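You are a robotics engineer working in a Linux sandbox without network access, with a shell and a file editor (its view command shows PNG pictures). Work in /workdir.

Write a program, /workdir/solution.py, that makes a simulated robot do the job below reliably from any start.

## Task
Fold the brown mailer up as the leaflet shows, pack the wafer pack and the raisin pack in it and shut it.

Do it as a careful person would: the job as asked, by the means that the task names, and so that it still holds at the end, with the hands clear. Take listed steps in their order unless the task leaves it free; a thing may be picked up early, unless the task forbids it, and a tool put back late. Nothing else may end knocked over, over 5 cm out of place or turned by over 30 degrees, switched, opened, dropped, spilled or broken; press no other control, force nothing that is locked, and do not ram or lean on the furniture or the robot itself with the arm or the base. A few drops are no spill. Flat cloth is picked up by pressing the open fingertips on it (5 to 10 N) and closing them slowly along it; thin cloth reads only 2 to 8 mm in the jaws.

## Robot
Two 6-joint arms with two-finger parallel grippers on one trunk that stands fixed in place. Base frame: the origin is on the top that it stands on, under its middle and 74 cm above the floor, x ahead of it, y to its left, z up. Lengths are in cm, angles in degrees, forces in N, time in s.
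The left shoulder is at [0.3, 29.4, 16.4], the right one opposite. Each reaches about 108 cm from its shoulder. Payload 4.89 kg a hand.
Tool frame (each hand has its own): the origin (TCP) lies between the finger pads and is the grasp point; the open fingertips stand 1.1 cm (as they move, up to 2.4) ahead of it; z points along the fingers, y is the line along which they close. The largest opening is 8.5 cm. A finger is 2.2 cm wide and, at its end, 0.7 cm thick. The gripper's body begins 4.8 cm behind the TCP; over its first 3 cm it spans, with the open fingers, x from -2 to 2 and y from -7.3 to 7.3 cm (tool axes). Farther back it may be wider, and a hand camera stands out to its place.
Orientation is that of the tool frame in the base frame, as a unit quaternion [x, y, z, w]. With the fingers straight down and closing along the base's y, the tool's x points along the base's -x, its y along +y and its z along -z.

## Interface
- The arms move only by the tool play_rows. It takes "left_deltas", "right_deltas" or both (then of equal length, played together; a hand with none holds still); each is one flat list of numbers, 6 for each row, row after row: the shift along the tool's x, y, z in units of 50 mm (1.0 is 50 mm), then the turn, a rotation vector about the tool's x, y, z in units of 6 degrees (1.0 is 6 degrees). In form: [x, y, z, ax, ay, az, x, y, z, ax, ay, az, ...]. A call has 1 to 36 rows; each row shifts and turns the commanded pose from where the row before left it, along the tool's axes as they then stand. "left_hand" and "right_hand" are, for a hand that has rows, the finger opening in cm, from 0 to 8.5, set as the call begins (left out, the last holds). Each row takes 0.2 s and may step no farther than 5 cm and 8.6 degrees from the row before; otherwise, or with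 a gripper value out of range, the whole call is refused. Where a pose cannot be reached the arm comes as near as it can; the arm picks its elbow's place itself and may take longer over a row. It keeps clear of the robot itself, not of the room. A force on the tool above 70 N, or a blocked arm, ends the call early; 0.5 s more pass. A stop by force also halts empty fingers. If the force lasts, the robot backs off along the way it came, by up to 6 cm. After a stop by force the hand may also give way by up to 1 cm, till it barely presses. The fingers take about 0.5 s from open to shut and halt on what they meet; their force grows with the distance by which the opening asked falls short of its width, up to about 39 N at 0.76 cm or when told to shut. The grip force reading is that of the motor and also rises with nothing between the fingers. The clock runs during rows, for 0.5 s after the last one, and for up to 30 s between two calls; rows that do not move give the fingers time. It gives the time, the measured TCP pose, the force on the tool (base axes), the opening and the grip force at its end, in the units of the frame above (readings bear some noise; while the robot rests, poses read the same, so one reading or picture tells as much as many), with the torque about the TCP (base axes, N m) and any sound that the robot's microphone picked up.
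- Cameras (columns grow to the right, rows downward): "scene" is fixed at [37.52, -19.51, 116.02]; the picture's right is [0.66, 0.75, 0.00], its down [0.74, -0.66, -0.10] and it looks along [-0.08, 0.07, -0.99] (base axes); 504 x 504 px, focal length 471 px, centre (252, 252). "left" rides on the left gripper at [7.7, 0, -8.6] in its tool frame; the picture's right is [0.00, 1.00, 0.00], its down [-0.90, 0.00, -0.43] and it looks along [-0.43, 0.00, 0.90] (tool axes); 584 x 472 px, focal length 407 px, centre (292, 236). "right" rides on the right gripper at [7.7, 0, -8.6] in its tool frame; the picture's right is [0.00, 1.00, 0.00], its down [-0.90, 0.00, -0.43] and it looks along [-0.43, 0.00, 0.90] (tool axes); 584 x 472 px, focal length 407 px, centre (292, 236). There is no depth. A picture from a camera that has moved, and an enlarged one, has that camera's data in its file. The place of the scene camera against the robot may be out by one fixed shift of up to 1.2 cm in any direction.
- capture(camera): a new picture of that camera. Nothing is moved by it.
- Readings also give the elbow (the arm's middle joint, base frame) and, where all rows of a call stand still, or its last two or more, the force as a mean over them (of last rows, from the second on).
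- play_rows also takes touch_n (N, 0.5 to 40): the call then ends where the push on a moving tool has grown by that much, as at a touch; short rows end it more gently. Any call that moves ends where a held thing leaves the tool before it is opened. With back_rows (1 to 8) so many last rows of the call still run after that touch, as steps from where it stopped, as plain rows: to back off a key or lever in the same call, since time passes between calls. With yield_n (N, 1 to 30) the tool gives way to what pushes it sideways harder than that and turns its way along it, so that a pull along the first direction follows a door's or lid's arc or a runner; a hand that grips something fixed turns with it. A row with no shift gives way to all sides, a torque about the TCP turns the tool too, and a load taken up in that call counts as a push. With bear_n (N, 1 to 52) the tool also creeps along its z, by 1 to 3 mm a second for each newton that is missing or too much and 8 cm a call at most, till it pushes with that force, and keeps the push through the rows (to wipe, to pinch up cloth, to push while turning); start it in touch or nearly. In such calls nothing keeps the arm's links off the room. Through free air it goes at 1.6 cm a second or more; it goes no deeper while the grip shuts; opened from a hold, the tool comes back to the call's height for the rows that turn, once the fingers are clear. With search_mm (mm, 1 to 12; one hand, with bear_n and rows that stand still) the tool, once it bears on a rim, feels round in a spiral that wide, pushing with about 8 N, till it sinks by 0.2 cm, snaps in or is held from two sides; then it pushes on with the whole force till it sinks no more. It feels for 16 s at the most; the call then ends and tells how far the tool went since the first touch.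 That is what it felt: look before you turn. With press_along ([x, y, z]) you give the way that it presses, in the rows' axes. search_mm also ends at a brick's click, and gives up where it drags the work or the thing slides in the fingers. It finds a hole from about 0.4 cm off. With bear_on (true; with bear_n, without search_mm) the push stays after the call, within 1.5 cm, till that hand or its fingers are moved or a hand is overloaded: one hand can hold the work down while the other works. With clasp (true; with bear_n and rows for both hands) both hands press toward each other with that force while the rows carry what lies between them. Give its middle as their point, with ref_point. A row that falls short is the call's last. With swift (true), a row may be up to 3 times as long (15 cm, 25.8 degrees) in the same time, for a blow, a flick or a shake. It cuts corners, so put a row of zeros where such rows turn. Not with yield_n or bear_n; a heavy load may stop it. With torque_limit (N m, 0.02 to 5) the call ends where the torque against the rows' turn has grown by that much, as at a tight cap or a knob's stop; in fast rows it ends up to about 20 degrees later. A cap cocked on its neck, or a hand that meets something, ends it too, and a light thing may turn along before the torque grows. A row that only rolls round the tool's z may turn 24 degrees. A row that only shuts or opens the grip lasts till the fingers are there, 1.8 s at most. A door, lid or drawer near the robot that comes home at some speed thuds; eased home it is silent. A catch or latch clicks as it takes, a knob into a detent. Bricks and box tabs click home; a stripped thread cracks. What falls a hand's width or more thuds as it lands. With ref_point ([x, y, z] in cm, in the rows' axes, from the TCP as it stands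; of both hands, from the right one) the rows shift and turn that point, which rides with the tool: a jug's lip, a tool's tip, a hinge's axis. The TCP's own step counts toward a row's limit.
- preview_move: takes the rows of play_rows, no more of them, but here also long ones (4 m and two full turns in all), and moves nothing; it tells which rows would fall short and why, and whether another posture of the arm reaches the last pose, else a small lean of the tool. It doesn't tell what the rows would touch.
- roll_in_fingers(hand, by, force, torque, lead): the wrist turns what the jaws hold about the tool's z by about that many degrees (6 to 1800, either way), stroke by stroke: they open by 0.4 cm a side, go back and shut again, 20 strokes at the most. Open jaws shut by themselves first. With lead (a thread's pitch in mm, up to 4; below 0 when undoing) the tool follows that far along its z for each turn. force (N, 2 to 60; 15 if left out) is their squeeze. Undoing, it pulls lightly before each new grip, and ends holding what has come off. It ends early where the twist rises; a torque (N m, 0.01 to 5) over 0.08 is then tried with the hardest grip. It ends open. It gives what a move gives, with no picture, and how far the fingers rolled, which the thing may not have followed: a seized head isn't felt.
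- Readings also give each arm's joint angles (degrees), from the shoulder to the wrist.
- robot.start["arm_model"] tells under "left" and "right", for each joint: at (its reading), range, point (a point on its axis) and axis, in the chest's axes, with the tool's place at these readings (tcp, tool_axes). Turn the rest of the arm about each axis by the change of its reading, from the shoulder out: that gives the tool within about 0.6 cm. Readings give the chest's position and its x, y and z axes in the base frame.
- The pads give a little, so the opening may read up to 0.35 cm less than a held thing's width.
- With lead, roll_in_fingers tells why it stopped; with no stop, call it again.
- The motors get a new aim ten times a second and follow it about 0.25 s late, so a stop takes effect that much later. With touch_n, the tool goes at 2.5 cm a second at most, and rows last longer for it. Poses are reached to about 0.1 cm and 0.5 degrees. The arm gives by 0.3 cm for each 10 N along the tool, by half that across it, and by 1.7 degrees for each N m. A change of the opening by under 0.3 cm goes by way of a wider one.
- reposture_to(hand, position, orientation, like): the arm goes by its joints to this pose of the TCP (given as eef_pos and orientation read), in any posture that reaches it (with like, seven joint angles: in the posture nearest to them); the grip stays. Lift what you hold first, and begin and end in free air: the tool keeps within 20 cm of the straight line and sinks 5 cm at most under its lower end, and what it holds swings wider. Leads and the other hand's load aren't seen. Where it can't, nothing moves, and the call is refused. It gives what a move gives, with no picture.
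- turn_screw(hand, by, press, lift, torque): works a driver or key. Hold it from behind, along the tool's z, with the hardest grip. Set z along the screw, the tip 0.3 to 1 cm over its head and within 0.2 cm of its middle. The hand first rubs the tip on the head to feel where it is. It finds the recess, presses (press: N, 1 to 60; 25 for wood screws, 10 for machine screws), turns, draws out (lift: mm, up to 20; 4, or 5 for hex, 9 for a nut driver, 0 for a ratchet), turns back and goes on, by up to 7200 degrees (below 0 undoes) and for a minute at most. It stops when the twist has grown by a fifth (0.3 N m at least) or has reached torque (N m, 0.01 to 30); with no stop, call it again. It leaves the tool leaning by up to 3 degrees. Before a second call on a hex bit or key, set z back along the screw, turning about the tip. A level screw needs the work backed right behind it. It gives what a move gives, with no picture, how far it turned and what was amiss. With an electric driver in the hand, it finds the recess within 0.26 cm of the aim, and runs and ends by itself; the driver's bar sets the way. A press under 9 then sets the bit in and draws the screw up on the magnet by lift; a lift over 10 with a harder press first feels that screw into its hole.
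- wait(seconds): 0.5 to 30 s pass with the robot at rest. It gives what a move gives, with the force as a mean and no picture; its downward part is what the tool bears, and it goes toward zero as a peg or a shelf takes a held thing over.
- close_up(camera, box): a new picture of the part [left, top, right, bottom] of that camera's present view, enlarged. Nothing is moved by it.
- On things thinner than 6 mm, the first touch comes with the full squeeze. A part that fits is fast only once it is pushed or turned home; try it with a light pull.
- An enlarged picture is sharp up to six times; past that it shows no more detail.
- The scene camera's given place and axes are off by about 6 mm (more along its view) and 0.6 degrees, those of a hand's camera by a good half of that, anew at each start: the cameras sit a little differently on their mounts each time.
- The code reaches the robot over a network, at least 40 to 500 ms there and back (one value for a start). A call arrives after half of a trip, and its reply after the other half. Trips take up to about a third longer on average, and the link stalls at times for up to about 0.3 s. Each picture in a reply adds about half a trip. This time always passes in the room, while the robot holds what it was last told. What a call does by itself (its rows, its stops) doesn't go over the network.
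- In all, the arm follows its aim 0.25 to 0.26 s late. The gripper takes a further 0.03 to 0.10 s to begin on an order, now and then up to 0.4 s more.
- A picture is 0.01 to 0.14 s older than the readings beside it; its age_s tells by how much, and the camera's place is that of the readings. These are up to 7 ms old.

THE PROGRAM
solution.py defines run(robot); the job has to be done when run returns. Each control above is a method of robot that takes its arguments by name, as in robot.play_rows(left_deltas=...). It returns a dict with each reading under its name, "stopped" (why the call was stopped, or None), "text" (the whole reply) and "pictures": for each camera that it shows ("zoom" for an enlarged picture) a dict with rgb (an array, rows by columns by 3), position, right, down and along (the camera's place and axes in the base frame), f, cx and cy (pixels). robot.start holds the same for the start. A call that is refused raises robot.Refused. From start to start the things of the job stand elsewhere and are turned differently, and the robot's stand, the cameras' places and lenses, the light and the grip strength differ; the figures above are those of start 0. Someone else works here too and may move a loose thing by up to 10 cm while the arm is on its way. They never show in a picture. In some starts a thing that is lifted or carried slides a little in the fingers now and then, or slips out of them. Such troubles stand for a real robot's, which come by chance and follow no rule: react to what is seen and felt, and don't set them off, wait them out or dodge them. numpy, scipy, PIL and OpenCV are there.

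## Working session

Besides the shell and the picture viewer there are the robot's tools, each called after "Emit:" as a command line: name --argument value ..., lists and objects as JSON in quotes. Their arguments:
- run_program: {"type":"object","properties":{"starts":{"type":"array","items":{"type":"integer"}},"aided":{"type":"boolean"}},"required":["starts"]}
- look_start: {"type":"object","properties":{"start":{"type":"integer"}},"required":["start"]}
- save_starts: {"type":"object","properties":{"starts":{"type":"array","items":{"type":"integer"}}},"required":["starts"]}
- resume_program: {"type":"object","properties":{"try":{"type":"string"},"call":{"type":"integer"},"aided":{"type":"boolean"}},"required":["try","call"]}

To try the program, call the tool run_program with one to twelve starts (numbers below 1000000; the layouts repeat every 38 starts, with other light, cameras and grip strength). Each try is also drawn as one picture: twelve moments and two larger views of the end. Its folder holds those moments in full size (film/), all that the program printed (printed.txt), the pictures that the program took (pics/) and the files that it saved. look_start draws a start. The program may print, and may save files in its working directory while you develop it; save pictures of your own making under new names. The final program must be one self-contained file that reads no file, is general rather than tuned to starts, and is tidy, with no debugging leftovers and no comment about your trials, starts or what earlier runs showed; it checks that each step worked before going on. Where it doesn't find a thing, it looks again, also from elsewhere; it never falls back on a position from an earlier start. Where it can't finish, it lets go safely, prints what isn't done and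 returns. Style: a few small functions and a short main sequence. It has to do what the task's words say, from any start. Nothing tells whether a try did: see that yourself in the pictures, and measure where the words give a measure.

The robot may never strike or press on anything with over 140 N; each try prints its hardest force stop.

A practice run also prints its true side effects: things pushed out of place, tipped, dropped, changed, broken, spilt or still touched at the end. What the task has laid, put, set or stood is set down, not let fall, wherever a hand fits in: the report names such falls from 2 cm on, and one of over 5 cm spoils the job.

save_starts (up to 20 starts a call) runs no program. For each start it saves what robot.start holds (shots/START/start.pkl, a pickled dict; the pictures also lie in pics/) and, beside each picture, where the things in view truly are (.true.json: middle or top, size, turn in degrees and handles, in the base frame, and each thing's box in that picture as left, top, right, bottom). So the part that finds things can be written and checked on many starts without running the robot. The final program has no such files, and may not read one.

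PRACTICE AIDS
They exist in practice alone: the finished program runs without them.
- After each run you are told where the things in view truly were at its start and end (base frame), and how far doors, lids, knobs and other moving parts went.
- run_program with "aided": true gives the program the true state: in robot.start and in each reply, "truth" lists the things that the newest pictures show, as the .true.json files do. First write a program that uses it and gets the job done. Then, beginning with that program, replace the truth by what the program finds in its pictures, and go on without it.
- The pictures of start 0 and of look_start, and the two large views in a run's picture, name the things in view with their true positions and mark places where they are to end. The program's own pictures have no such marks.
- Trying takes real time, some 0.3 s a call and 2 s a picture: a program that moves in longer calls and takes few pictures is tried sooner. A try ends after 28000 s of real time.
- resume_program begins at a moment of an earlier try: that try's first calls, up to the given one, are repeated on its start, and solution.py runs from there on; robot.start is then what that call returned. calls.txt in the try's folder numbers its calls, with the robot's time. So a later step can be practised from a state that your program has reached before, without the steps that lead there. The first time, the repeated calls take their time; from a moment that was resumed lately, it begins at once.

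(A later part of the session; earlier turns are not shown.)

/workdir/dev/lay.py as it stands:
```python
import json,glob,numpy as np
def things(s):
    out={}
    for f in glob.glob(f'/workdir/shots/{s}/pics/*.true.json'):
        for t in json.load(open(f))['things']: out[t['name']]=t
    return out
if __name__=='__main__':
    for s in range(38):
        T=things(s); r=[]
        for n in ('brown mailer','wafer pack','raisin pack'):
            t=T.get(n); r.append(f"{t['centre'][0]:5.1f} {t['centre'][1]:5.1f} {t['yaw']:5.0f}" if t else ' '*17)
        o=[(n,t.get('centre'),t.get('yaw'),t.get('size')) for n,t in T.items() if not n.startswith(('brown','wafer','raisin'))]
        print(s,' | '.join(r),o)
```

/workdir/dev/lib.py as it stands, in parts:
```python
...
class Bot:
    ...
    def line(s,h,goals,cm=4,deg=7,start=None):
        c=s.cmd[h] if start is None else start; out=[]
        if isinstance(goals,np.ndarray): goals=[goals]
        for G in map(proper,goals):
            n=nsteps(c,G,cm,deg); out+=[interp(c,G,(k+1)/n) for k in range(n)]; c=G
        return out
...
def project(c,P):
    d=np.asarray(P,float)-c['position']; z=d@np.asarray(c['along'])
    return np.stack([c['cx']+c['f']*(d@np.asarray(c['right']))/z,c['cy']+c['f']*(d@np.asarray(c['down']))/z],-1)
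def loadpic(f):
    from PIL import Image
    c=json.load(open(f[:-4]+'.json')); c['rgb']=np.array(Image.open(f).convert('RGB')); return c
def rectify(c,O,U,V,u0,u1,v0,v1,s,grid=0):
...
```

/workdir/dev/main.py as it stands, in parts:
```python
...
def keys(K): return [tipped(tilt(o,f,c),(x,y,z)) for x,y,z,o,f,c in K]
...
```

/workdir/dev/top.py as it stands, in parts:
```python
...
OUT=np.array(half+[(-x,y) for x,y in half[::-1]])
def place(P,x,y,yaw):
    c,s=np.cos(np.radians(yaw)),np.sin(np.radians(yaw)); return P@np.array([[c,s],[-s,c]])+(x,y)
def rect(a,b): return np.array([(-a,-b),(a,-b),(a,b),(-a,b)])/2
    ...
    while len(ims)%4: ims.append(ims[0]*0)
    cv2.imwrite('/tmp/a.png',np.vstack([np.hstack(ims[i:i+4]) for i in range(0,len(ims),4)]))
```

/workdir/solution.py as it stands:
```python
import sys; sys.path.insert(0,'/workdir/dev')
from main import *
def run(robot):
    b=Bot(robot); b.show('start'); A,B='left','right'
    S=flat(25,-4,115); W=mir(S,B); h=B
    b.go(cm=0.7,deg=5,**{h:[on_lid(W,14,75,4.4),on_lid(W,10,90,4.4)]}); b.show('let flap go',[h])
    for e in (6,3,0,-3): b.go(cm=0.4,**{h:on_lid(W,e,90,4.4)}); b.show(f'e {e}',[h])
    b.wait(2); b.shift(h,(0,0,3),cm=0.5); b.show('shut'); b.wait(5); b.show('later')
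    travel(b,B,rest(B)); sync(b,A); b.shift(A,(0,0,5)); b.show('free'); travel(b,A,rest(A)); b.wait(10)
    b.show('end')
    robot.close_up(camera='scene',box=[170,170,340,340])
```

```bash
cd /workdir; cat runs/021_start1/solution.py; cut -c1-220 runs/021_start1/printed.txt | tail -22; cat runs/022_start1/solution.py; cut -c1-220 runs/022_start1/printed.txt | tail -40
```

```text
import sys; sys.path.insert(0,'/workdir/dev')
from lib import *
R=['right']
def run(robot):
    b=Bot(robot); M=b.mailer()
    G=tipped(down(180),(0,0,0.3),(0,0,1.1))
    up=lambda z:T(p=(0,0,z))
    b.jgo(left=tipped(down(0),(30,25,25)),right=[tipped(down(-90),(28,-20,25)),up(8)@M@G,up(1.0)@M@G],grip={'right':8.5}); b.show()
    b.shift('right',(0,0,-2),kw=dict(touch_n=4)); b.show('touch',R)
    def drag(n,d,yaw,cm,deg):
        b.play({'right':[b.cmd['right']]*4},bear_n=n,bear_on=True); b.show(f'bear{n}',R)
        P=b.cmd['right']; Q=T(Rz(yaw)@P[:3,:3],P[:3,3]+d); M0=b.mailer()
        b.go(right=Q,cm=cm,deg=deg,kw=dict(bear_n=n,bear_on=True)); b.show(f'drag {d} {yaw} {cm}',R)
    drag(8,(5,0,0),0,0.5,3)
    drag(8,(-5,0,0),0,2,3)
    drag(15,(5,0,0),0,0.5,3)
    drag(15,(-5,0,0),0,2,3)
    drag(8,(0,-5,0),0,1,3)
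    drag(8,(0,5,0),0,2,3)
    drag(8,(3,0,0),-20,2,3)
    drag(15,(0,0,0),20,2,6)
    drag(4,(-3,0,0),-20,2,6)
[2] touch t=7.0 r:[21.06  3.03  1.4 ] e[0. 0. 0.] F[0.8 0.  0.8] o8.51 | M [21.0, 3.1, 0.2] 86.0 0 
[3] bear8 t=8.4 r:[21.07  3.03  1.37] e[0. 0. 0.] F[ 0.3 -1.   6.1] o8.51 | M [21.0, 3.1, 0.2] 86.0 0 
[4] drag (5, 0, 0) 0 0.5 t=11.0 r:[25.98  2.97  1.36] e[0. 0. 0.] F[-2.6 -1.2  7.1] o8.58 | M [23.9, 3.4, 0.2] 86.0 0 
[5] bear8 t=12.4 r:[26.05  2.92  1.35] e[0. 0. 0.] F[-3.1  0.3  7.5] o8.58 | M [23.9, 3.3, 0.2] 86.0 0 
[6] drag (-5, 0, 0) 0 2 t=13.6 r:[21.2   3.    1.31] e[0. 0. 0.] F[2.6 1.3 6.8] o8.61 | M [21.3, 3.4, 0.2] 85.0 0 
[7] bear15 t=15.0 r:[21.18  2.98  1.28] e[0. 0. 0.] F[ 0.2 -3.2 14.4] o8.61 | M [21.3, 3.4, 0.2] 85.0 0 
[8] drag (5, 0, 0) 0 0.5 t=17.6 r:[25.93  2.97  1.27] e[0. 0. 0.] F[-4.3 -1.7 15.5] o8.66 | M [24.8, 3.6, 0.2] 86.0 0 
[9] bear15 t=19.0 r:[25.93  2.97  1.27] e[0. 0. 0.] F[-3.6 -3.  15.1] o8.66 | M [24.8, 3.6, 0.2] 86.0 0 
[10] drag (-5, 0, 0) 0 2 t=20.2 r:[21.35  3.05  1.25] e[0. 0. 0.] F[ 4.6  0.4 12. ] o8.68 | M [21.9, 3.7, 0.2] 85.0 0 
[11] bear8 t=21.6 r:[21.26  3.    1.27] e[0. 0. 0.] F[ 2.5  0.7 10.3] o8.64 | M [21.8, 3.7, 0.2] 85.0 0 
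[12] drag (0, -5, 0) 0 1 t=23.2 r:[21.14 -1.99  1.21] e[0. 0. 0.] F[0.3 2.4 7.2] o8.68 | M [21.7, 0.7, 0.2] 84.0 0 
[13] bear8 t=24.6 r:[21.13 -2.04  1.21] e[0. 0. 0.] F[-0.9  1.6  8.2] o8.68 | M [21.7, 0.6, 0.2] 84.0 0 
   ! stopped in row 3 (right hand): the held thing left the tool; the commanded pose is now the measured one
[14] drag (0, 5, 0) 0 2 t=25.9 r:[21.04  1.76  1.3 ] e[0. 0. 0.] F[-0.2  1.1  3.4] o8.58 | M [21.8, 3.0, 0.2] 84.0 0 
[15] bear8 t=27.3 r:[21.05  1.75  1.23] e[0. 0. 0.] F[ 0.2 -1.5  8.2] o8.7 | M [21.8, 3.0, 0.2] 84.0 0 
   ! stopped in row 7 (right hand): the held thing left the tool; the commanded pose is now the measured one
[16] drag (3, 0, 0) -20 2 t=29.4 r:[23.66  1.64  1.38] e[0. 0. 0.] F[ 1.2 -0.7  2.3] o8.52 | M [23.7, 3.6, 0.2] 79.0 0 
[17] bear15 t=30.8 r:[23.63  1.66  1.35] e[0. 0. 0.] F[-1.5 -3.4 15. ] o8.56 | M [23.7, 3.6, 0.2] 79.0 0 
[18] drag (0, 0, 0) 20 2 t=32.2 r:[23.67  1.75  1.22] e[0. 0. 0.] F[ 0.5 -0.5 12. ] o8.71 | M [23.7, 3.6, 0.2] 79.0 0 
[19] bear4 t=33.5 r:[23.66  1.69  1.31] e[0. 0. 0.] F[-0.3  1.2  3. ] o8.55 | M [23.7, 3.6, 0.2] 79.0 0 
   ! stopped in row 3 (right hand): the held thing left the tool; the commanded pose is now the measured one
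[20] drag (-3, 0, 0) -20 2 t=34.7 r:[22.74  1.71  1.38] e[0. 0. 0.] F[0.1 0.3 1.8] o8.54 | M [23.2, 3.4, 0.2] 78.0 0 
import sys; sys.path.insert(0,'/workdir/dev')
from lib import *
R=['right']
def run(robot):
    b=Bot(robot); M=b.mailer()
    up=lambda z:T(p=(0,0,z))
    G=tipped(down(180),(0,0,0.3))
    b.jgo(left=tipped(down(0),(30,25,25)),right=[tipped(down(-90),(28,-20,25)),up(8)@M@G,up(1.0)@M@G],grip={'right':0,'left':0}); b.show()
    def drag(n,d,cm):
        p0=b.pose('right')[:3,3]; m0=b.mailer()[:3,3]
        b.shift('right',d,cm=cm)
        p=b.pose('right')[:3,3]-p0; m=b.mailer()[:3,3]-m0
        print(f'n={n} v={cm*5} finger',p,'blank',m,'ratio %.2f'%(m@p/(p@p)),'F',b.force('right'),'yaw',b.things['brown mailer']['yaw'])
    def press(n):
        b.play({'right':[b.cmd['right']]*2}); 
        b.shift('right',(0,0,-2),kw=dict(touch_n=3)); b.play({'right':[b.cmd['right']]*3})
        b.cmd['right']=b.cmd['right']
        f=b.force('right')[2]; b.shift('right',(0,0,-(n-f)*0.035)); b.play({'right':[b.cmd['right']]*3}); b.show('pressed',R)
    press(8)
    for cm in (0.15,0.5,1.5):
        drag(8,(4,0,0),cm); drag(8,(-4,0,0),cm)
    drag(8,(0,-4,0),0.5); drag(8,(0,4,0),0.5)
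    b.shift('right',(0,0,-0.4))
    for cm in (0.15,0.5):
        drag(20,(4,0,0),cm); drag(20,(-4,0,0),cm)
    b.shift('right',(0,0,2))
    M=b.mailer()
    b.go(right=up(1.2)@M@tipped(lean(180,180,-25),(0,0,0.3),(1.1,0,TIP)))
    press(8)
    for cm in (0.15,0.5):
        drag(8,(0,-4,0),cm); drag(8,(0,4,0),cm);drag(8,(4,0,0),cm); drag(8,(-4,0,0),cm)
   ! stopped in row 1 (right hand): the force on the tool changed by as much as was asked; the commanded pose now lies on the row's line, as far along as the tool got
[6] pressed t=11.1 r:[21.14  3.08  2.68] e[0.   0.   0.27] F[-1.2 -0.6  5.5] o0.0 | M [21.0, 3.2, 0.2] 86.0 0 
n=8 v=0.75 finger [3.96 0.09 0.  ] blank [1.9 0.3 0. ] ratio 0.48 F [-1.6  0.1  7.2] yaw 86.0
n=8 v=0.75 finger [-4.04  0.07  0.  ] blank [-1.3  0.3  0. ] ratio 0.32 F [ 1.1 -0.6  3.2] yaw 86.0
n=8 v=2.5 finger [ 3.96 -0.15  0.  ] blank [1.1 0.2 0. ] ratio 0.28 F [-2.6 -0.5  5.5] yaw 86.0
n=8 v=2.5 finger [-3.97  0.11  0.  ] blank [-1.1  0.2  0. ] ratio 0.28 F [ 0.9 -0.6  3.1] yaw 86.0
n=8 v=7.5 finger [ 3.91 -0.08 -0.01] blank [1.1 0.1 0. ] ratio 0.28 F [-4.1 -0.7  7.4] yaw 86.0
n=8 v=7.5 finger [-3.86 -0.01  0.  ] blank [-1.2  0.1  0. ] ratio 0.31 F [ 1.2 -0.6  3.1] yaw 85.0
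n=8 v=2.5 finger [-0.16 -3.8  -0.01] blank [ 0.1 -1.9  0. ] ratio 0.50 F [0.7 2.2 5.1] yaw 84.0
n=8 v=2.5 finger [-0.02  3.84  0.  ] blank [0.2 1.2 0. ] ratio 0.31 F [-0.3 -0.1  3.8] yaw 85.0
n=20 v=0.75 finger [4.07 0.08 0.03] blank [2.7 0.6 0. ] ratio 0.67 F [-6.  -1.7 15.9] yaw 85.0
n=20 v=0.75 finger [-3.68  0.05 -0.02] blank [-2.2  0.1  0. ] ratio 0.60 F [ 2.1 -3.7 27.1] yaw 84.0
   ! stops so far: 1, the hardest at 70 N | stopped in row 6 (right hand): the force on the tool passed its limit at 70 N (the readings are from after the stop); the commanded pose is now the measured one
n=20 v=2.5 finger [1.86 0.   0.03] blank [1.3 0.2 0. ] ratio 0.70 F [-0.4 -0.4  2.8] yaw 85.0
   ! stops so far: 1, the hardest at 70 N
n=20 v=2.5 finger [-3.96 -0.03  0.02] blank [-0.6  0.1  0. ] ratio 0.15 F [-0.1  0.3  0.3] yaw 84.0
   ! stops so far: 1, the hardest at 70 N
   ! stops so far: 1, the hardest at 70 N
   ! stops so far: 1, the hardest at 70 N
   ! stops so far: 1, the hardest at 70 N | stopped in row 1 (right hand): the force on the tool changed by as much as was asked; the commanded pose now lies on the row's line, as far along as the tool got
   ! stops so far: 1, the hardest at 70 N
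   ! stops so far: 1, the hardest at 70 N
   ! stops so far: 1, the hardest at 70 N
[26] pressed t=58.7 r:[23.18  6.72  2.9 ] e[0.   0.01 0.24] F[-1.8 -1.3  8.3] o0.0 | M [23.0, 4.7, 0.2] 84.0 0 
   ! stops so far: 1, the hardest at 70 N
n=8 v=0.75 finger [ 0.11 -3.69  0.01] blank [ 0.2 -1.9  0. ] ratio 0.52 F [-2.2  3.   8.6] yaw 84.0
   ! stops so far: 1, the hardest at 70 N
n=8 v=0.75 finger [-0.05  3.64 -0.02] blank [0.1 1.6 0. ] ratio 0.44 F [ 0.3 -2.5  9.4] yaw 84.0
   ! stops so far: 1, the hardest at 70 N
n=8 v=0.75 finger [4.12 0.03 0.05] blank [2.2 0.  0. ] ratio 0.53 F [-1.7  0.4  3.3] yaw 84.0
   ! stops so far: 1, the hardest at 70 N
n=8 v=0.75 finger [-4.05  0.2  -0.03] blank [-1.8  0.   0. ] ratio 0.44 F [2.1 0.5 5.6] yaw 84.0
   ! stops so far: 1, the hardest at 70 N
n=8 v=2.5 finger [-0.19 -4.07  0.  ] blank [ 0. -2.  0.] ratio 0.49 F [-0.1  4.   9.1] yaw 84.0
   ! stops so far: 1, the hardest at 70 N
n=8 v=2.5 finger [0.14 3.78 0.  ] blank [0.2 2.1 0. ] ratio 0.56 F [ 0.5 -3.5  7.6] yaw 84.0
   ! stops so far: 1, the hardest at 70 N
n=8 v=2.5 finger [ 3.96  0.21 -0.02] blank [2.5 0.1 0. ] ratio 0.63 F [-2.6  1.6 10.2] yaw 84.0
   ! stops so far: 1, the hardest at 70 N
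n=8 v=2.5 finger [-3.84  0.    0.01] blank [-2.4 -0.1  0. ] ratio 0.62 F [ 3.7 -0.1  3.8] yaw 85.0
```

```bash
cd /workdir; cat > /tmp/w/rect.py <<'E'
import sys; sys.path.insert(0,'/workdir/dev')
from lib import *
import cv2
ims=[]
for s in map(int,sys.argv[1:]):
    c=loadpic(f'/workdir/shots/{s}/pics/000_scene.png'); K=2.0
    im=rectify(c,(0,0,0),(0,-1,0),(1,0,0),-90,90,-40,70,K)[...,::-1].copy()
    px=lambda x,y:(int((90-y)*K),int((70-x)*K))
    for x in (-10,0,30): cv2.line(im,px(x,90),px(x,-90),(0,200,200),1)
    for y in (-60,-50,0,50,60): cv2.line(im,px(70,y),px(-40,y),(0,200,200),1)
    cv2.putText(im,str(s),(4,18),0,0.7,(0,0,255),2); ims.append(im)
while len(ims)%4: ims.append(ims[0]*0)
cv2.imwrite('/tmp/a.png',np.vstack([np.hstack(ims[i:i+4]) for i in range(0,len(ims),4)]))
E
python /tmp/w/rect.py $(seq 0 19); cp /tmp/a.png /tmp/b.png; python /tmp/w/rect.py $(seq 20 37)
```

```text
(no output)
```

View /tmp/b.png

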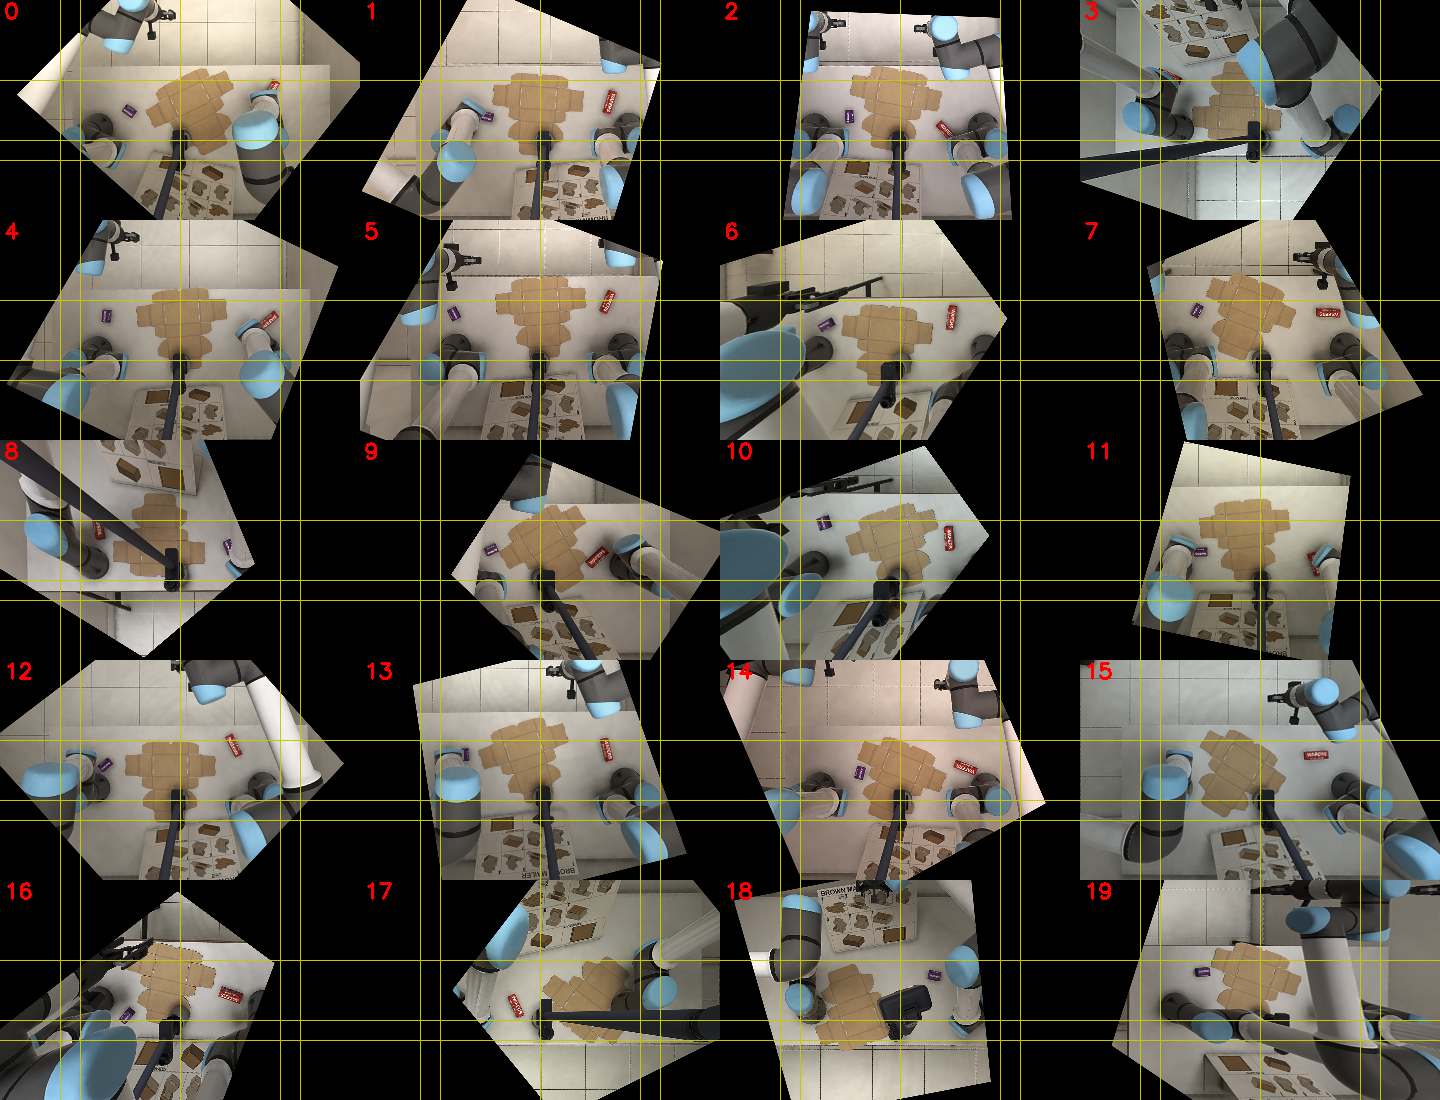

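View /tmp/a.png

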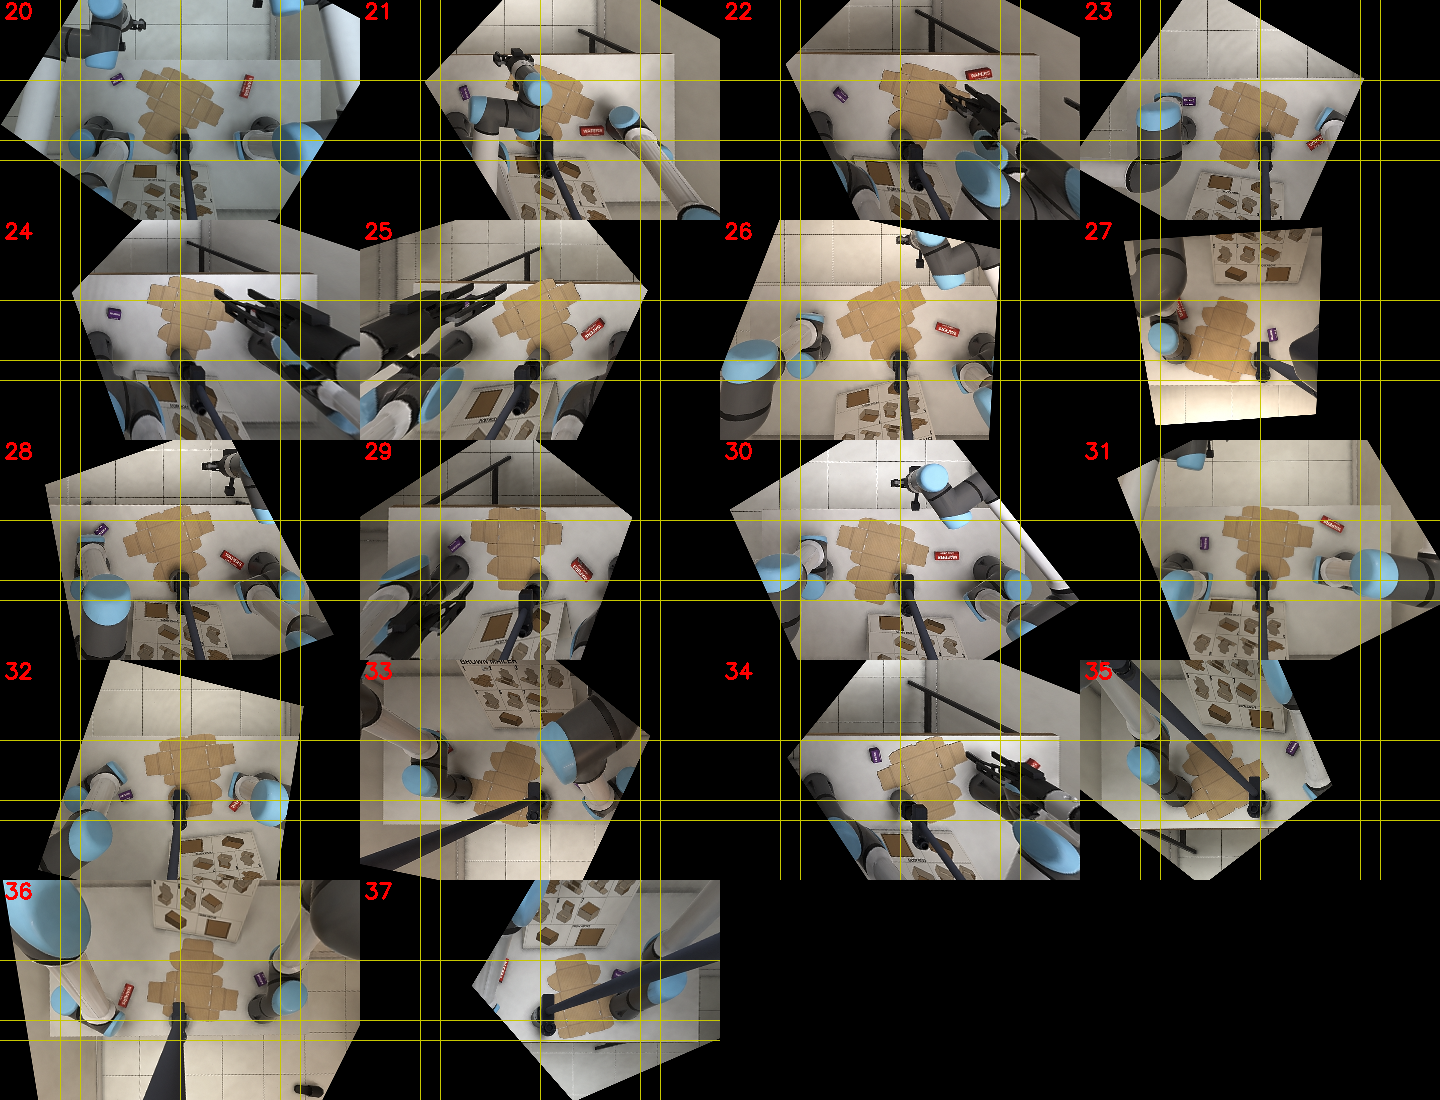

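```bash
cd /workdir; cat > /tmp/w/rect2.py <<'E'
import sys; sys.path.insert(0,'/workdir/dev')
from lib import *
import cv2
ims=[]
for s in map(int,sys.argv[1:]):
    c=loadpic(f'/workdir/shots/{s}/pics/000_scene.png'); K=1.4
    im=rectify(c,(0,0,-74),(0,-1,0),(1,0,0),-160,160,-80,130,K)[...,::-1].copy()
    px=lambda x,y:(int((160-y)*K),int((130-x)*K))
    for y in (-100,-80,-60,60,80,100): cv2.line(im,px(130,y),px(-80,y),(0,200,200),1)
    cv2.putText(im,str(s),(4,18),0,0.7,(0,0,255),2); ims.append(im)
while len(ims)%3: ims.append(ims[0]*0)
cv2.imwrite('/tmp/a.png',np.vstack([np.hstack(ims[i:i+3]) for i in range(0,len(ims),3)]))
E
python /tmp/w/rect2.py 0 4 5 14 15 20 22 24 28 31 34 12
```

```text
(no output)
```

View /tmp/a.png

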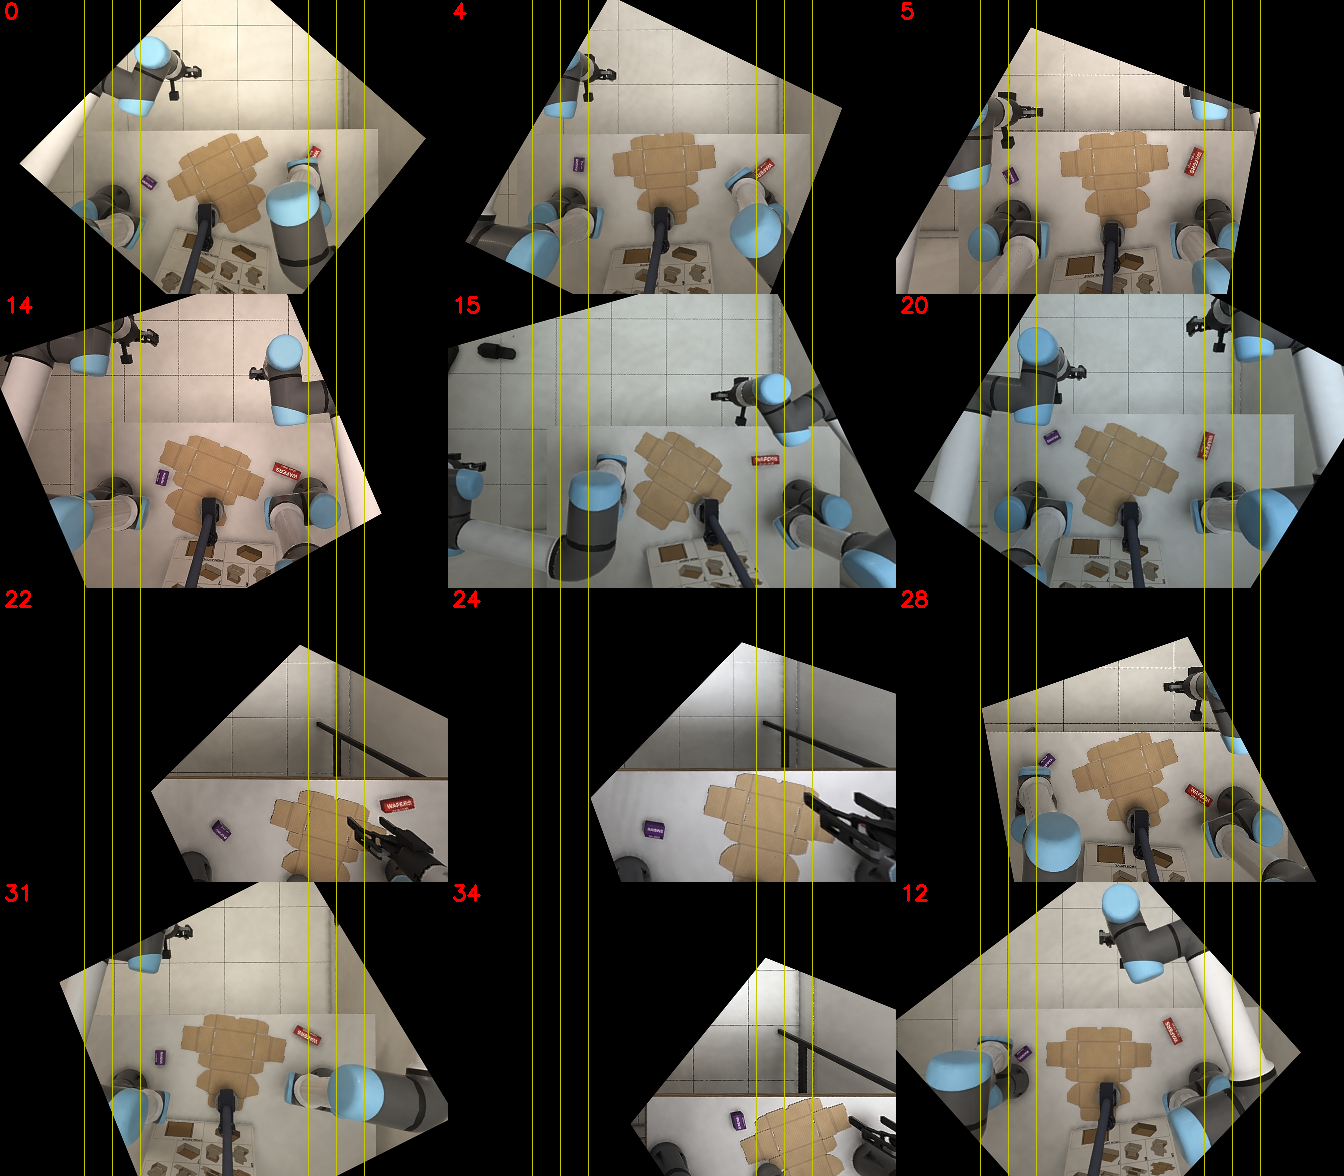

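```bash
cd /workdir; cat > /tmp/w/col.py <<'E'
import sys; sys.path.insert(0,'/workdir/dev')
from lib import *
from lay import things
from top import OUT,place,rect
import cv2
def chroma(rgb):
    L=np.log(cv2.GaussianBlur(rgb.astype(np.float32),(0,0),0.7)+8); lo=L.min(2); w=lo>np.percentile(lo,80)
    white=np.median(L[w],axis=0); D=L-white
    return D[...,0]-D[...,2],D[...,0]-D[...,1],D.max(2),white
for s in range(0,38,2):
    c=loadpic(f'/workdir/shots/{s}/pics/000_scene.png'); rb,rg,v,white=chroma(c['rgb']); T_=things(s); out=f'{s:2d} white {np.exp(white).round()}'
    for n,P,z in (('brown mailer',OUT*0.9,0.3),('ring',None,0),('wafer pack',rect(10,3),1.8),('raisin pack',rect(5,3),1.8)):
        t=T_.get('brown mailer' if n=='ring' else n)
        if not t: continue
        def mask(P):
            Q=place(P,*t['centre'][:2],t['yaw']); m=np.zeros(rb.shape,np.uint8); cv2.fillPoly(m,[project(c,np.c_[Q,np.full(len(Q),z)]).astype(np.int32)],1); return m>0
        m=mask(OUT*1.3)&~mask(OUT*1.15) if n=='ring' else mask(P)
        out+=f' | {n[:2]} '+' '.join('%.2f'%np.percentile(a[m],p) for a,p in ((rb,50),(rg,50),(v,50)))
    print(out)
E
python /tmp/w/col.py; cat shots/0/pics/000_left.json; python - <<'E'
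import pickle
s=pickle.load(open('/workdir/shots/0/start.pkl','rb')); print(s.keys()); print({k:(type(v),getattr(v,'shape',v)) for k,v in s['pictures']['left'].items()})
E
grep -h "stopped\|click" runs/069_start5/printed.txt | sort | uniq -c | cut -c1-250
```

```text
 0 white [259. 247. 224.] | br 0.43 0.17 -0.42 | ri 0.02 0.02 -0.33 | wa -0.01 0.01 -0.28 | ra -0.08 0.26 -0.84
 2 white [221. 214. 208.] | br 0.40 0.17 -0.17 | ri 0.02 0.02 -0.11 | wa 0.39 0.36 -0.49 | ra -0.11 0.27 -0.72
 4 white [215. 208. 194.] | br 0.39 0.16 -0.29 | ri 0.01 0.01 -0.20 | wa 0.44 0.40 -0.44 | ra -0.08 0.23 -0.74
 6 white [227. 220. 201.] | br 0.37 0.15 -0.33 | ri -0.02 -0.00 -0.22 | wa 0.45 0.41 -0.31 | ra -0.06 0.15 -0.52
 8 white [193. 188. 185.] | br 0.39 0.16 -0.38 | ri 0.02 0.01 -0.22 | wa 0.49 0.43 -0.69 | ra -0.02 0.02 -0.22
10 white [193. 199. 195.] | br 0.39 0.15 -0.19 | ri 0.00 0.00 -0.09 | wa 0.60 0.55 -0.24 | ra -0.12 0.27 -0.51
12 white [204. 199. 188.] | br 0.40 0.16 -0.27 | ri -0.00 0.01 -0.19 | wa 0.36 0.34 -0.29 | ra -0.17 0.42 -0.91
14 white [227. 205. 190.] | br 0.40 0.16 -0.27 | ri 0.00 0.01 -0.24 | wa 0.58 0.55 -0.28 | ra -0.09 0.21 -0.64
16 white [194. 191. 187.] | br 0.39 0.15 -0.12 | ri 0.01 0.00 -0.13 | wa 0.12 0.11 -0.26 | ra -0.11 -0.02 -0.37
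18 white [211. 205. 190.] | br 0.40 0.16 -0.31 | ri 0.01 0.01 -0.31 | wa -0.01 0.01 -0.86 | ra -0.01 0.03 -0.56
20 white [181. 191. 191.] | br 0.40 0.16 -0.29 | ri -0.00 0.00 -0.22 | wa 0.47 0.44 -0.37 | ra -0.05 0.12 -0.64
22 white [178. 171. 163.] | br 0.40 0.16 -0.13 | ri 0.01 0.01 -0.03 | wa 0.46 0.42 -0.08 | ra -0.07 0.20 -0.54
24 white [195. 195. 198.] | br 0.39 0.15 -0.14 | ri 0.01 0.01 -0.11 | ra -0.10 0.24 -0.63
26 white [227. 212. 195.] | br 0.39 0.15 -0.14 | ri -0.00 0.01 -0.06 | wa 0.58 0.54 -0.26
28 white [204. 197. 187.] | br 0.40 0.16 -0.22 | ri 0.01 0.01 -0.20 | wa 0.54 0.48 -0.46 | ra -0.17 0.20 -0.64
30 white [237. 233. 230.] | br 0.39 0.16 -0.25 | ri 0.02 0.02 -0.19 | wa 0.51 0.48 -0.39
32 white [202. 194. 178.] | br 0.39 0.16 -0.20 | ri -0.01 0.00 -0.09 | wa 0.20 0.19 -0.30 | ra -0.12 0.28 -0.80
34 white [196. 194. 192.] | br 0.38 0.15 -0.11 | ri 0.00 0.01 -0.04 | wa 0.01 0.02 -1.56 | ra -0.12 0.29 -0.49
36 white [222. 210. 191.] | br 0.38 0.15 -0.35 | ri -0.02 -0.00 -0.22 | wa 0.50 0.47 -0.35 | ra -0.06 0.19 -0.90
{"position": [48.12, 4.4, 34.48], "right": [0.0, 1.0, 0.0004], "down": [0.9024, -0.0002, 0.4307], "along": [0.4307, 0.0004, -0.9024], "f": 406.9, "cx": 292.0, "cy": 236.0, "age_s": 0.033}dict_keys(['stopped', 'text', 'time_s', 'left_eef_pos', 'left_orientation', 'left_contact_force', 'left_ft_torque', 'left_opening', 'left_finger_force', 'left_joint angles', 'left_elbow', 'right_eef_pos', 'right_orientation', 'right_contact_force', 'right_ft_torque', 'right_opening', 'right_finger_force', 'right_joint angles', 'right_elbow', 'chest position', 'chest axes', 'pictures', 'arm_model'])
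{'position': (<class 'numpy.ndarray'>, (3,)), 'right': (<class 'numpy.ndarray'>, (3,)), 'down': (<class 'numpy.ndarray'>, (3,)), 'along': (<class 'numpy.ndarray'>, (3,)), 'f': (<class 'float'>, 406.9), 'cx': (<class 'float'>, 292.0), 'cy': (<class 'float'>, 236.0), 'age_s': (<class 'float'>, 0.033), 'rgb': (<class 'numpy.ndarray'>, (472, 584, 3))}
      1    ! heard: click, click
      1    ! heard: click, click | stopped in row 3 (left hand): the held thing left the tool; the commanded pose is now the measured one
      1    ! stopped in row 5 (right hand): the held thing left the tool; the commanded pose is now the measured one
```

```bash
cd /workdir; grep -h "landed" runs/0[4-7]*/printed.txt | cut -c1-90 | sort -k3,4 | awk '{print $3,$4,$5,$6}' | uniq | head -50; for r in 062 069 070; do echo == $r; cat runs/${r}_start5/solution.py; done; cut -c1-170 runs/062_start5/printed.txt | head -90
```

```text
0.45 0.02 True t=18.7
0.45 0.03 True r:26.2,-5.0,2.4
0.45 0.04 True r:25.7,-4.4,2.4
0.45 0.04 True t=63.3
0.45 0.04 True t=18.6
0.45 0.05 True r:25.7,-4.5,2.4
0.45 0.05 True t=59.3
0.45 0.06 True r:26.2,-4.4,2.4
0.45 0.08 True t=65.3
0.45 0.08 True l:27.8,4.7,2.4
== 062
import sys; sys.path.insert(0,'/workdir/dev')
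from main import *
def run(robot):
    b=Bot(robot); b.show('start'); A,B='left','right'
    W=back_push(b,A,follow(b,B,flat(27.53,16.1,84))); front_crease(b,A,B,W)
== 069
import sys; sys.path.insert(0,'/workdir/dev')
from main import *
def run(robot):
    b=Bot(robot); b.show('start'); A,B='left','right'
    travel(b,B,rest(B))
    W=side(b,B,hold_floor(b,A,flat(27.5,16.1,84)))
    W=side(b,A,hold_side(b,B,W,station(A)))
== 070
import sys; sys.path.insert(0,'/workdir/dev')
from main import *
def run(robot):
    b=Bot(robot); b.show('start'); A,B='left','right'
    travel(b,A,rest(A))
    G=tipped(lean(90,-90,30),(9.0,2.0,2.2)); b.cmd[B]=proper(mir(station(A),B)@G); 
    b.shift(B,(0,0,0.3)); b.show('eased',[B]); sync(b,B)
    S=wing_station(A); b.go(cm=2,deg=4,**{B:S@np.linalg.inv(station(A))@b.cmd[B]}); b.show('turned',[B])
    wing(b,A,lambda:mir(S,A))
    robot.close_up(camera='scene',box=[150,150,400,400])
    W=hold_side(b,A,mir(S,A),wing_station(B)); wing(b,B,W)
    robot.close_up(camera='scene',box=[150,150,400,400])
[0] start t=96.5 l:[14.17 14.37 28.23] e[0. 0. 0.]0.0 F[ 0.1 -0.6 -0.4] o5.04 r:[30.3  12.25  1.72] e[0. 0. 0.]0.0 F[ 1.9 -2.5 40.5] o8.6 | M [27.5, 16.1, 0.2] 84.0 0 bw=
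[2] behind t=102.4 l:[ 8.96 13.05  6.96] e[0.07 0.02 0.09]0.4 F[-0.3  0.  -0.4] o0.0 | M [27.5, 16.1, 0.2] 84.0 0 bw=65 fw=49 lid=1 tf=6
[3] behind t=104.0 l:[17.05 12.19  7.05] e[-0.    0.02  0.17]0.3 F[-0.7  0.6 -0.1] o0.0 | M [27.5, 16.1, 0.2] 84.0 0 bw=92 fw=49 lid=4 tf=6
[4] 140 t=106.5 l:[23.45 11.49  5.99] e[-0.18  0.01  0.38]0.6 F[-6.8  1.   7.2] o0.0 | M [27.5, 16.1, 0.2] 84.0 0 bw=135 fw=48 lbe=-2 lid=-12 tf=2
[5] top 156 short 8.2 t=108.7 l:[24.2  11.4   5.09] e[-0.25  0.    0.63]0.8 F[-8.9  1.6 13.6] o0.0 | M [27.5, 16.1, 0.2] 84.0 0 bw=146 fw=48 lbe=-27 lid=-31 rbe=-27 tf=2
[6] top 161 short 5.0 t=110.3 l:[24.37 11.37  4.87] e[-0.23 -0.01  0.71]0.6 F[-9.   2.2 17. ] o0.0 | M [27.6, 16.1, 0.2] 84.0 0 bw=149 fw=48 lbe=-36 lid=-35 rbe=-36 tf=2
[7] top 166 short 2.3 t=111.9 l:[24.5  11.39  4.68] e[-0.24  0.02  0.82]0.5 F[-10.3   1.   20.3] o0.0 | M [27.6, 16.1, 0.2] 84.0 0 bw=152 fw=48 lbe=-46 lid=-39 rbe=-46 tf
[8] top 169 short -0.7 t=113.3 l:[24.62 11.36  4.46] e[-0.19  0.01  0.8 ]0.6 F[-6.4  0.7 20. ] o0.0 | M [27.6, 16.1, 0.2] 84.0 0 bw=155 fw=48 lbe=-59 lid=-45 rbe=-59 tf=2
[8] waited t=116.0 l:[24.64 11.37  4.38] e[-0.17  0.02  0.72]0.7 F[-5.3  1.6 18.6] o0.0 | M [27.6, 16.1, 0.2] 84.0 0 bw=157 fw=48 lbe=-63 lid=-46 rbe=-63 tf=2
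[9] creased t=118.6 l:[18.57 12.08  6.66] e[-0.09  0.07 -0.03]0.3 F[-0.6 -0.1  0. ] o0.0 | M [27.6, 16.1, 0.2] 84.0 0 bw=110 fw=48 lbe=-32 lid=-17 rbe=-32 tf=2
[10] out t=121.3 l:[ 2.61 13.59 28.23] e[-0.04 -0.09 -0.1 ]0.2 F[-0.1  0.  -0.1] o0.0 r:[30.3  12.24  1.71] e[ 0.   -0.01 -0.01]0.2 F[ 1.7 -1.4 40.1] o8.6 | M [27.6, 16.2
[14] held t=131.1 r:[25.65 -0.67  1.59] e[0. 0. 0.]0.0 F[-6.8 -2.7 39.6] o8.54 | M [27.5, 16.1, 0.2] 84.0 0 bw=88 fw=48 lbe=-32 liw=1 lwt=-1 lid=-18 rbe=-32 tf=2
[17] 140 t=140.0 l:[30.61 13.87  6.03] e[0.25 0.09 0.21]0.2 F[ 1.5 -1.4  2.9] o0.0 | M [27.5, 16.1, 0.2] 84.0 0 bw=88 fw=134 lbe=-32 liw=2 lwt=-1 lid=-18 rbe=-32
[18] top 156 short 9.4 t=142.4 l:[29.93 13.91  5.24] e[0.43 0.02 0.67]0.3 F[ 5.6  3.1 16. ] o0.0 | M [27.5, 16.1, 0.2] 84.0 0 bw=88 fw=145 lbe=-32 lfe=-15 liw=2 lwt=-1 li
[19] top 161 short 5.8 t=144.0 l:[29.8  13.91  4.97] e[0.48 0.01 0.82]0.3 F[ 5.4  4.8 20.1] o0.0 | M [27.5, 16.1, 0.2] 84.0 0 bw=88 fw=148 lbe=-32 lfe=-26 liw=2 lwt=-1 li
[20] top 166 short 2.5 t=145.6 l:[29.67 13.95  4.73] e[0.47 0.03 0.92]0.2 F[ 5.   1.1 23.1] o0.0 | M [27.5, 16.1, 0.2] 84.0 0 bw=88 fw=152 lbe=-32 lfe=-36 liw=2 lwt=-1 li
[21] top 170 short -1.3 t=147.1 l:[29.55 13.94  4.43] e[0.42 0.02 0.86]0.2 F[ 2.9  2.8 22.8] o0.0 | M [27.5, 16.1, 0.2] 84.0 0 bw=88 fw=156 lbe=-32 lfe=-51 liw=2 lwt=-1 l
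[21] waited t=149.7 l:[29.36 13.94  4.07] e[0.23 0.02 0.5 ]0.2 F[ 0.1  1.1 13.4] o0.0 | M [27.5, 16.1, 0.2] 84.0 0 bw=88 fw=160 lbe=-32 lfe=-71 liw=2 lwt=-1 lid=-18 rbe=-
[22] creased t=151.7 l:[36.28 13.31  6.83] e[0.07 0.13 0.17]0.2 F[ 0.1 -0.6 -0.3] o0.0 | M [27.5, 16.1, 0.2] 84.0 0 bw=88 fw=93 lbe=-32 lfe=-34 liw=2 lwt=-1 lid=-18 rbe=-
[23] front done t=152.9 l:[36.39 13.18 16.85] e[ 0.18 -0.    0.19]0.3 F[0.3 1.  0. ] o0.0 r:[25.69 -0.66  1.59] e[0.04 0.01 0.  ]0.2 F[-4.4 -4.1 38.5] o8.57 | M [27.5, 16
```

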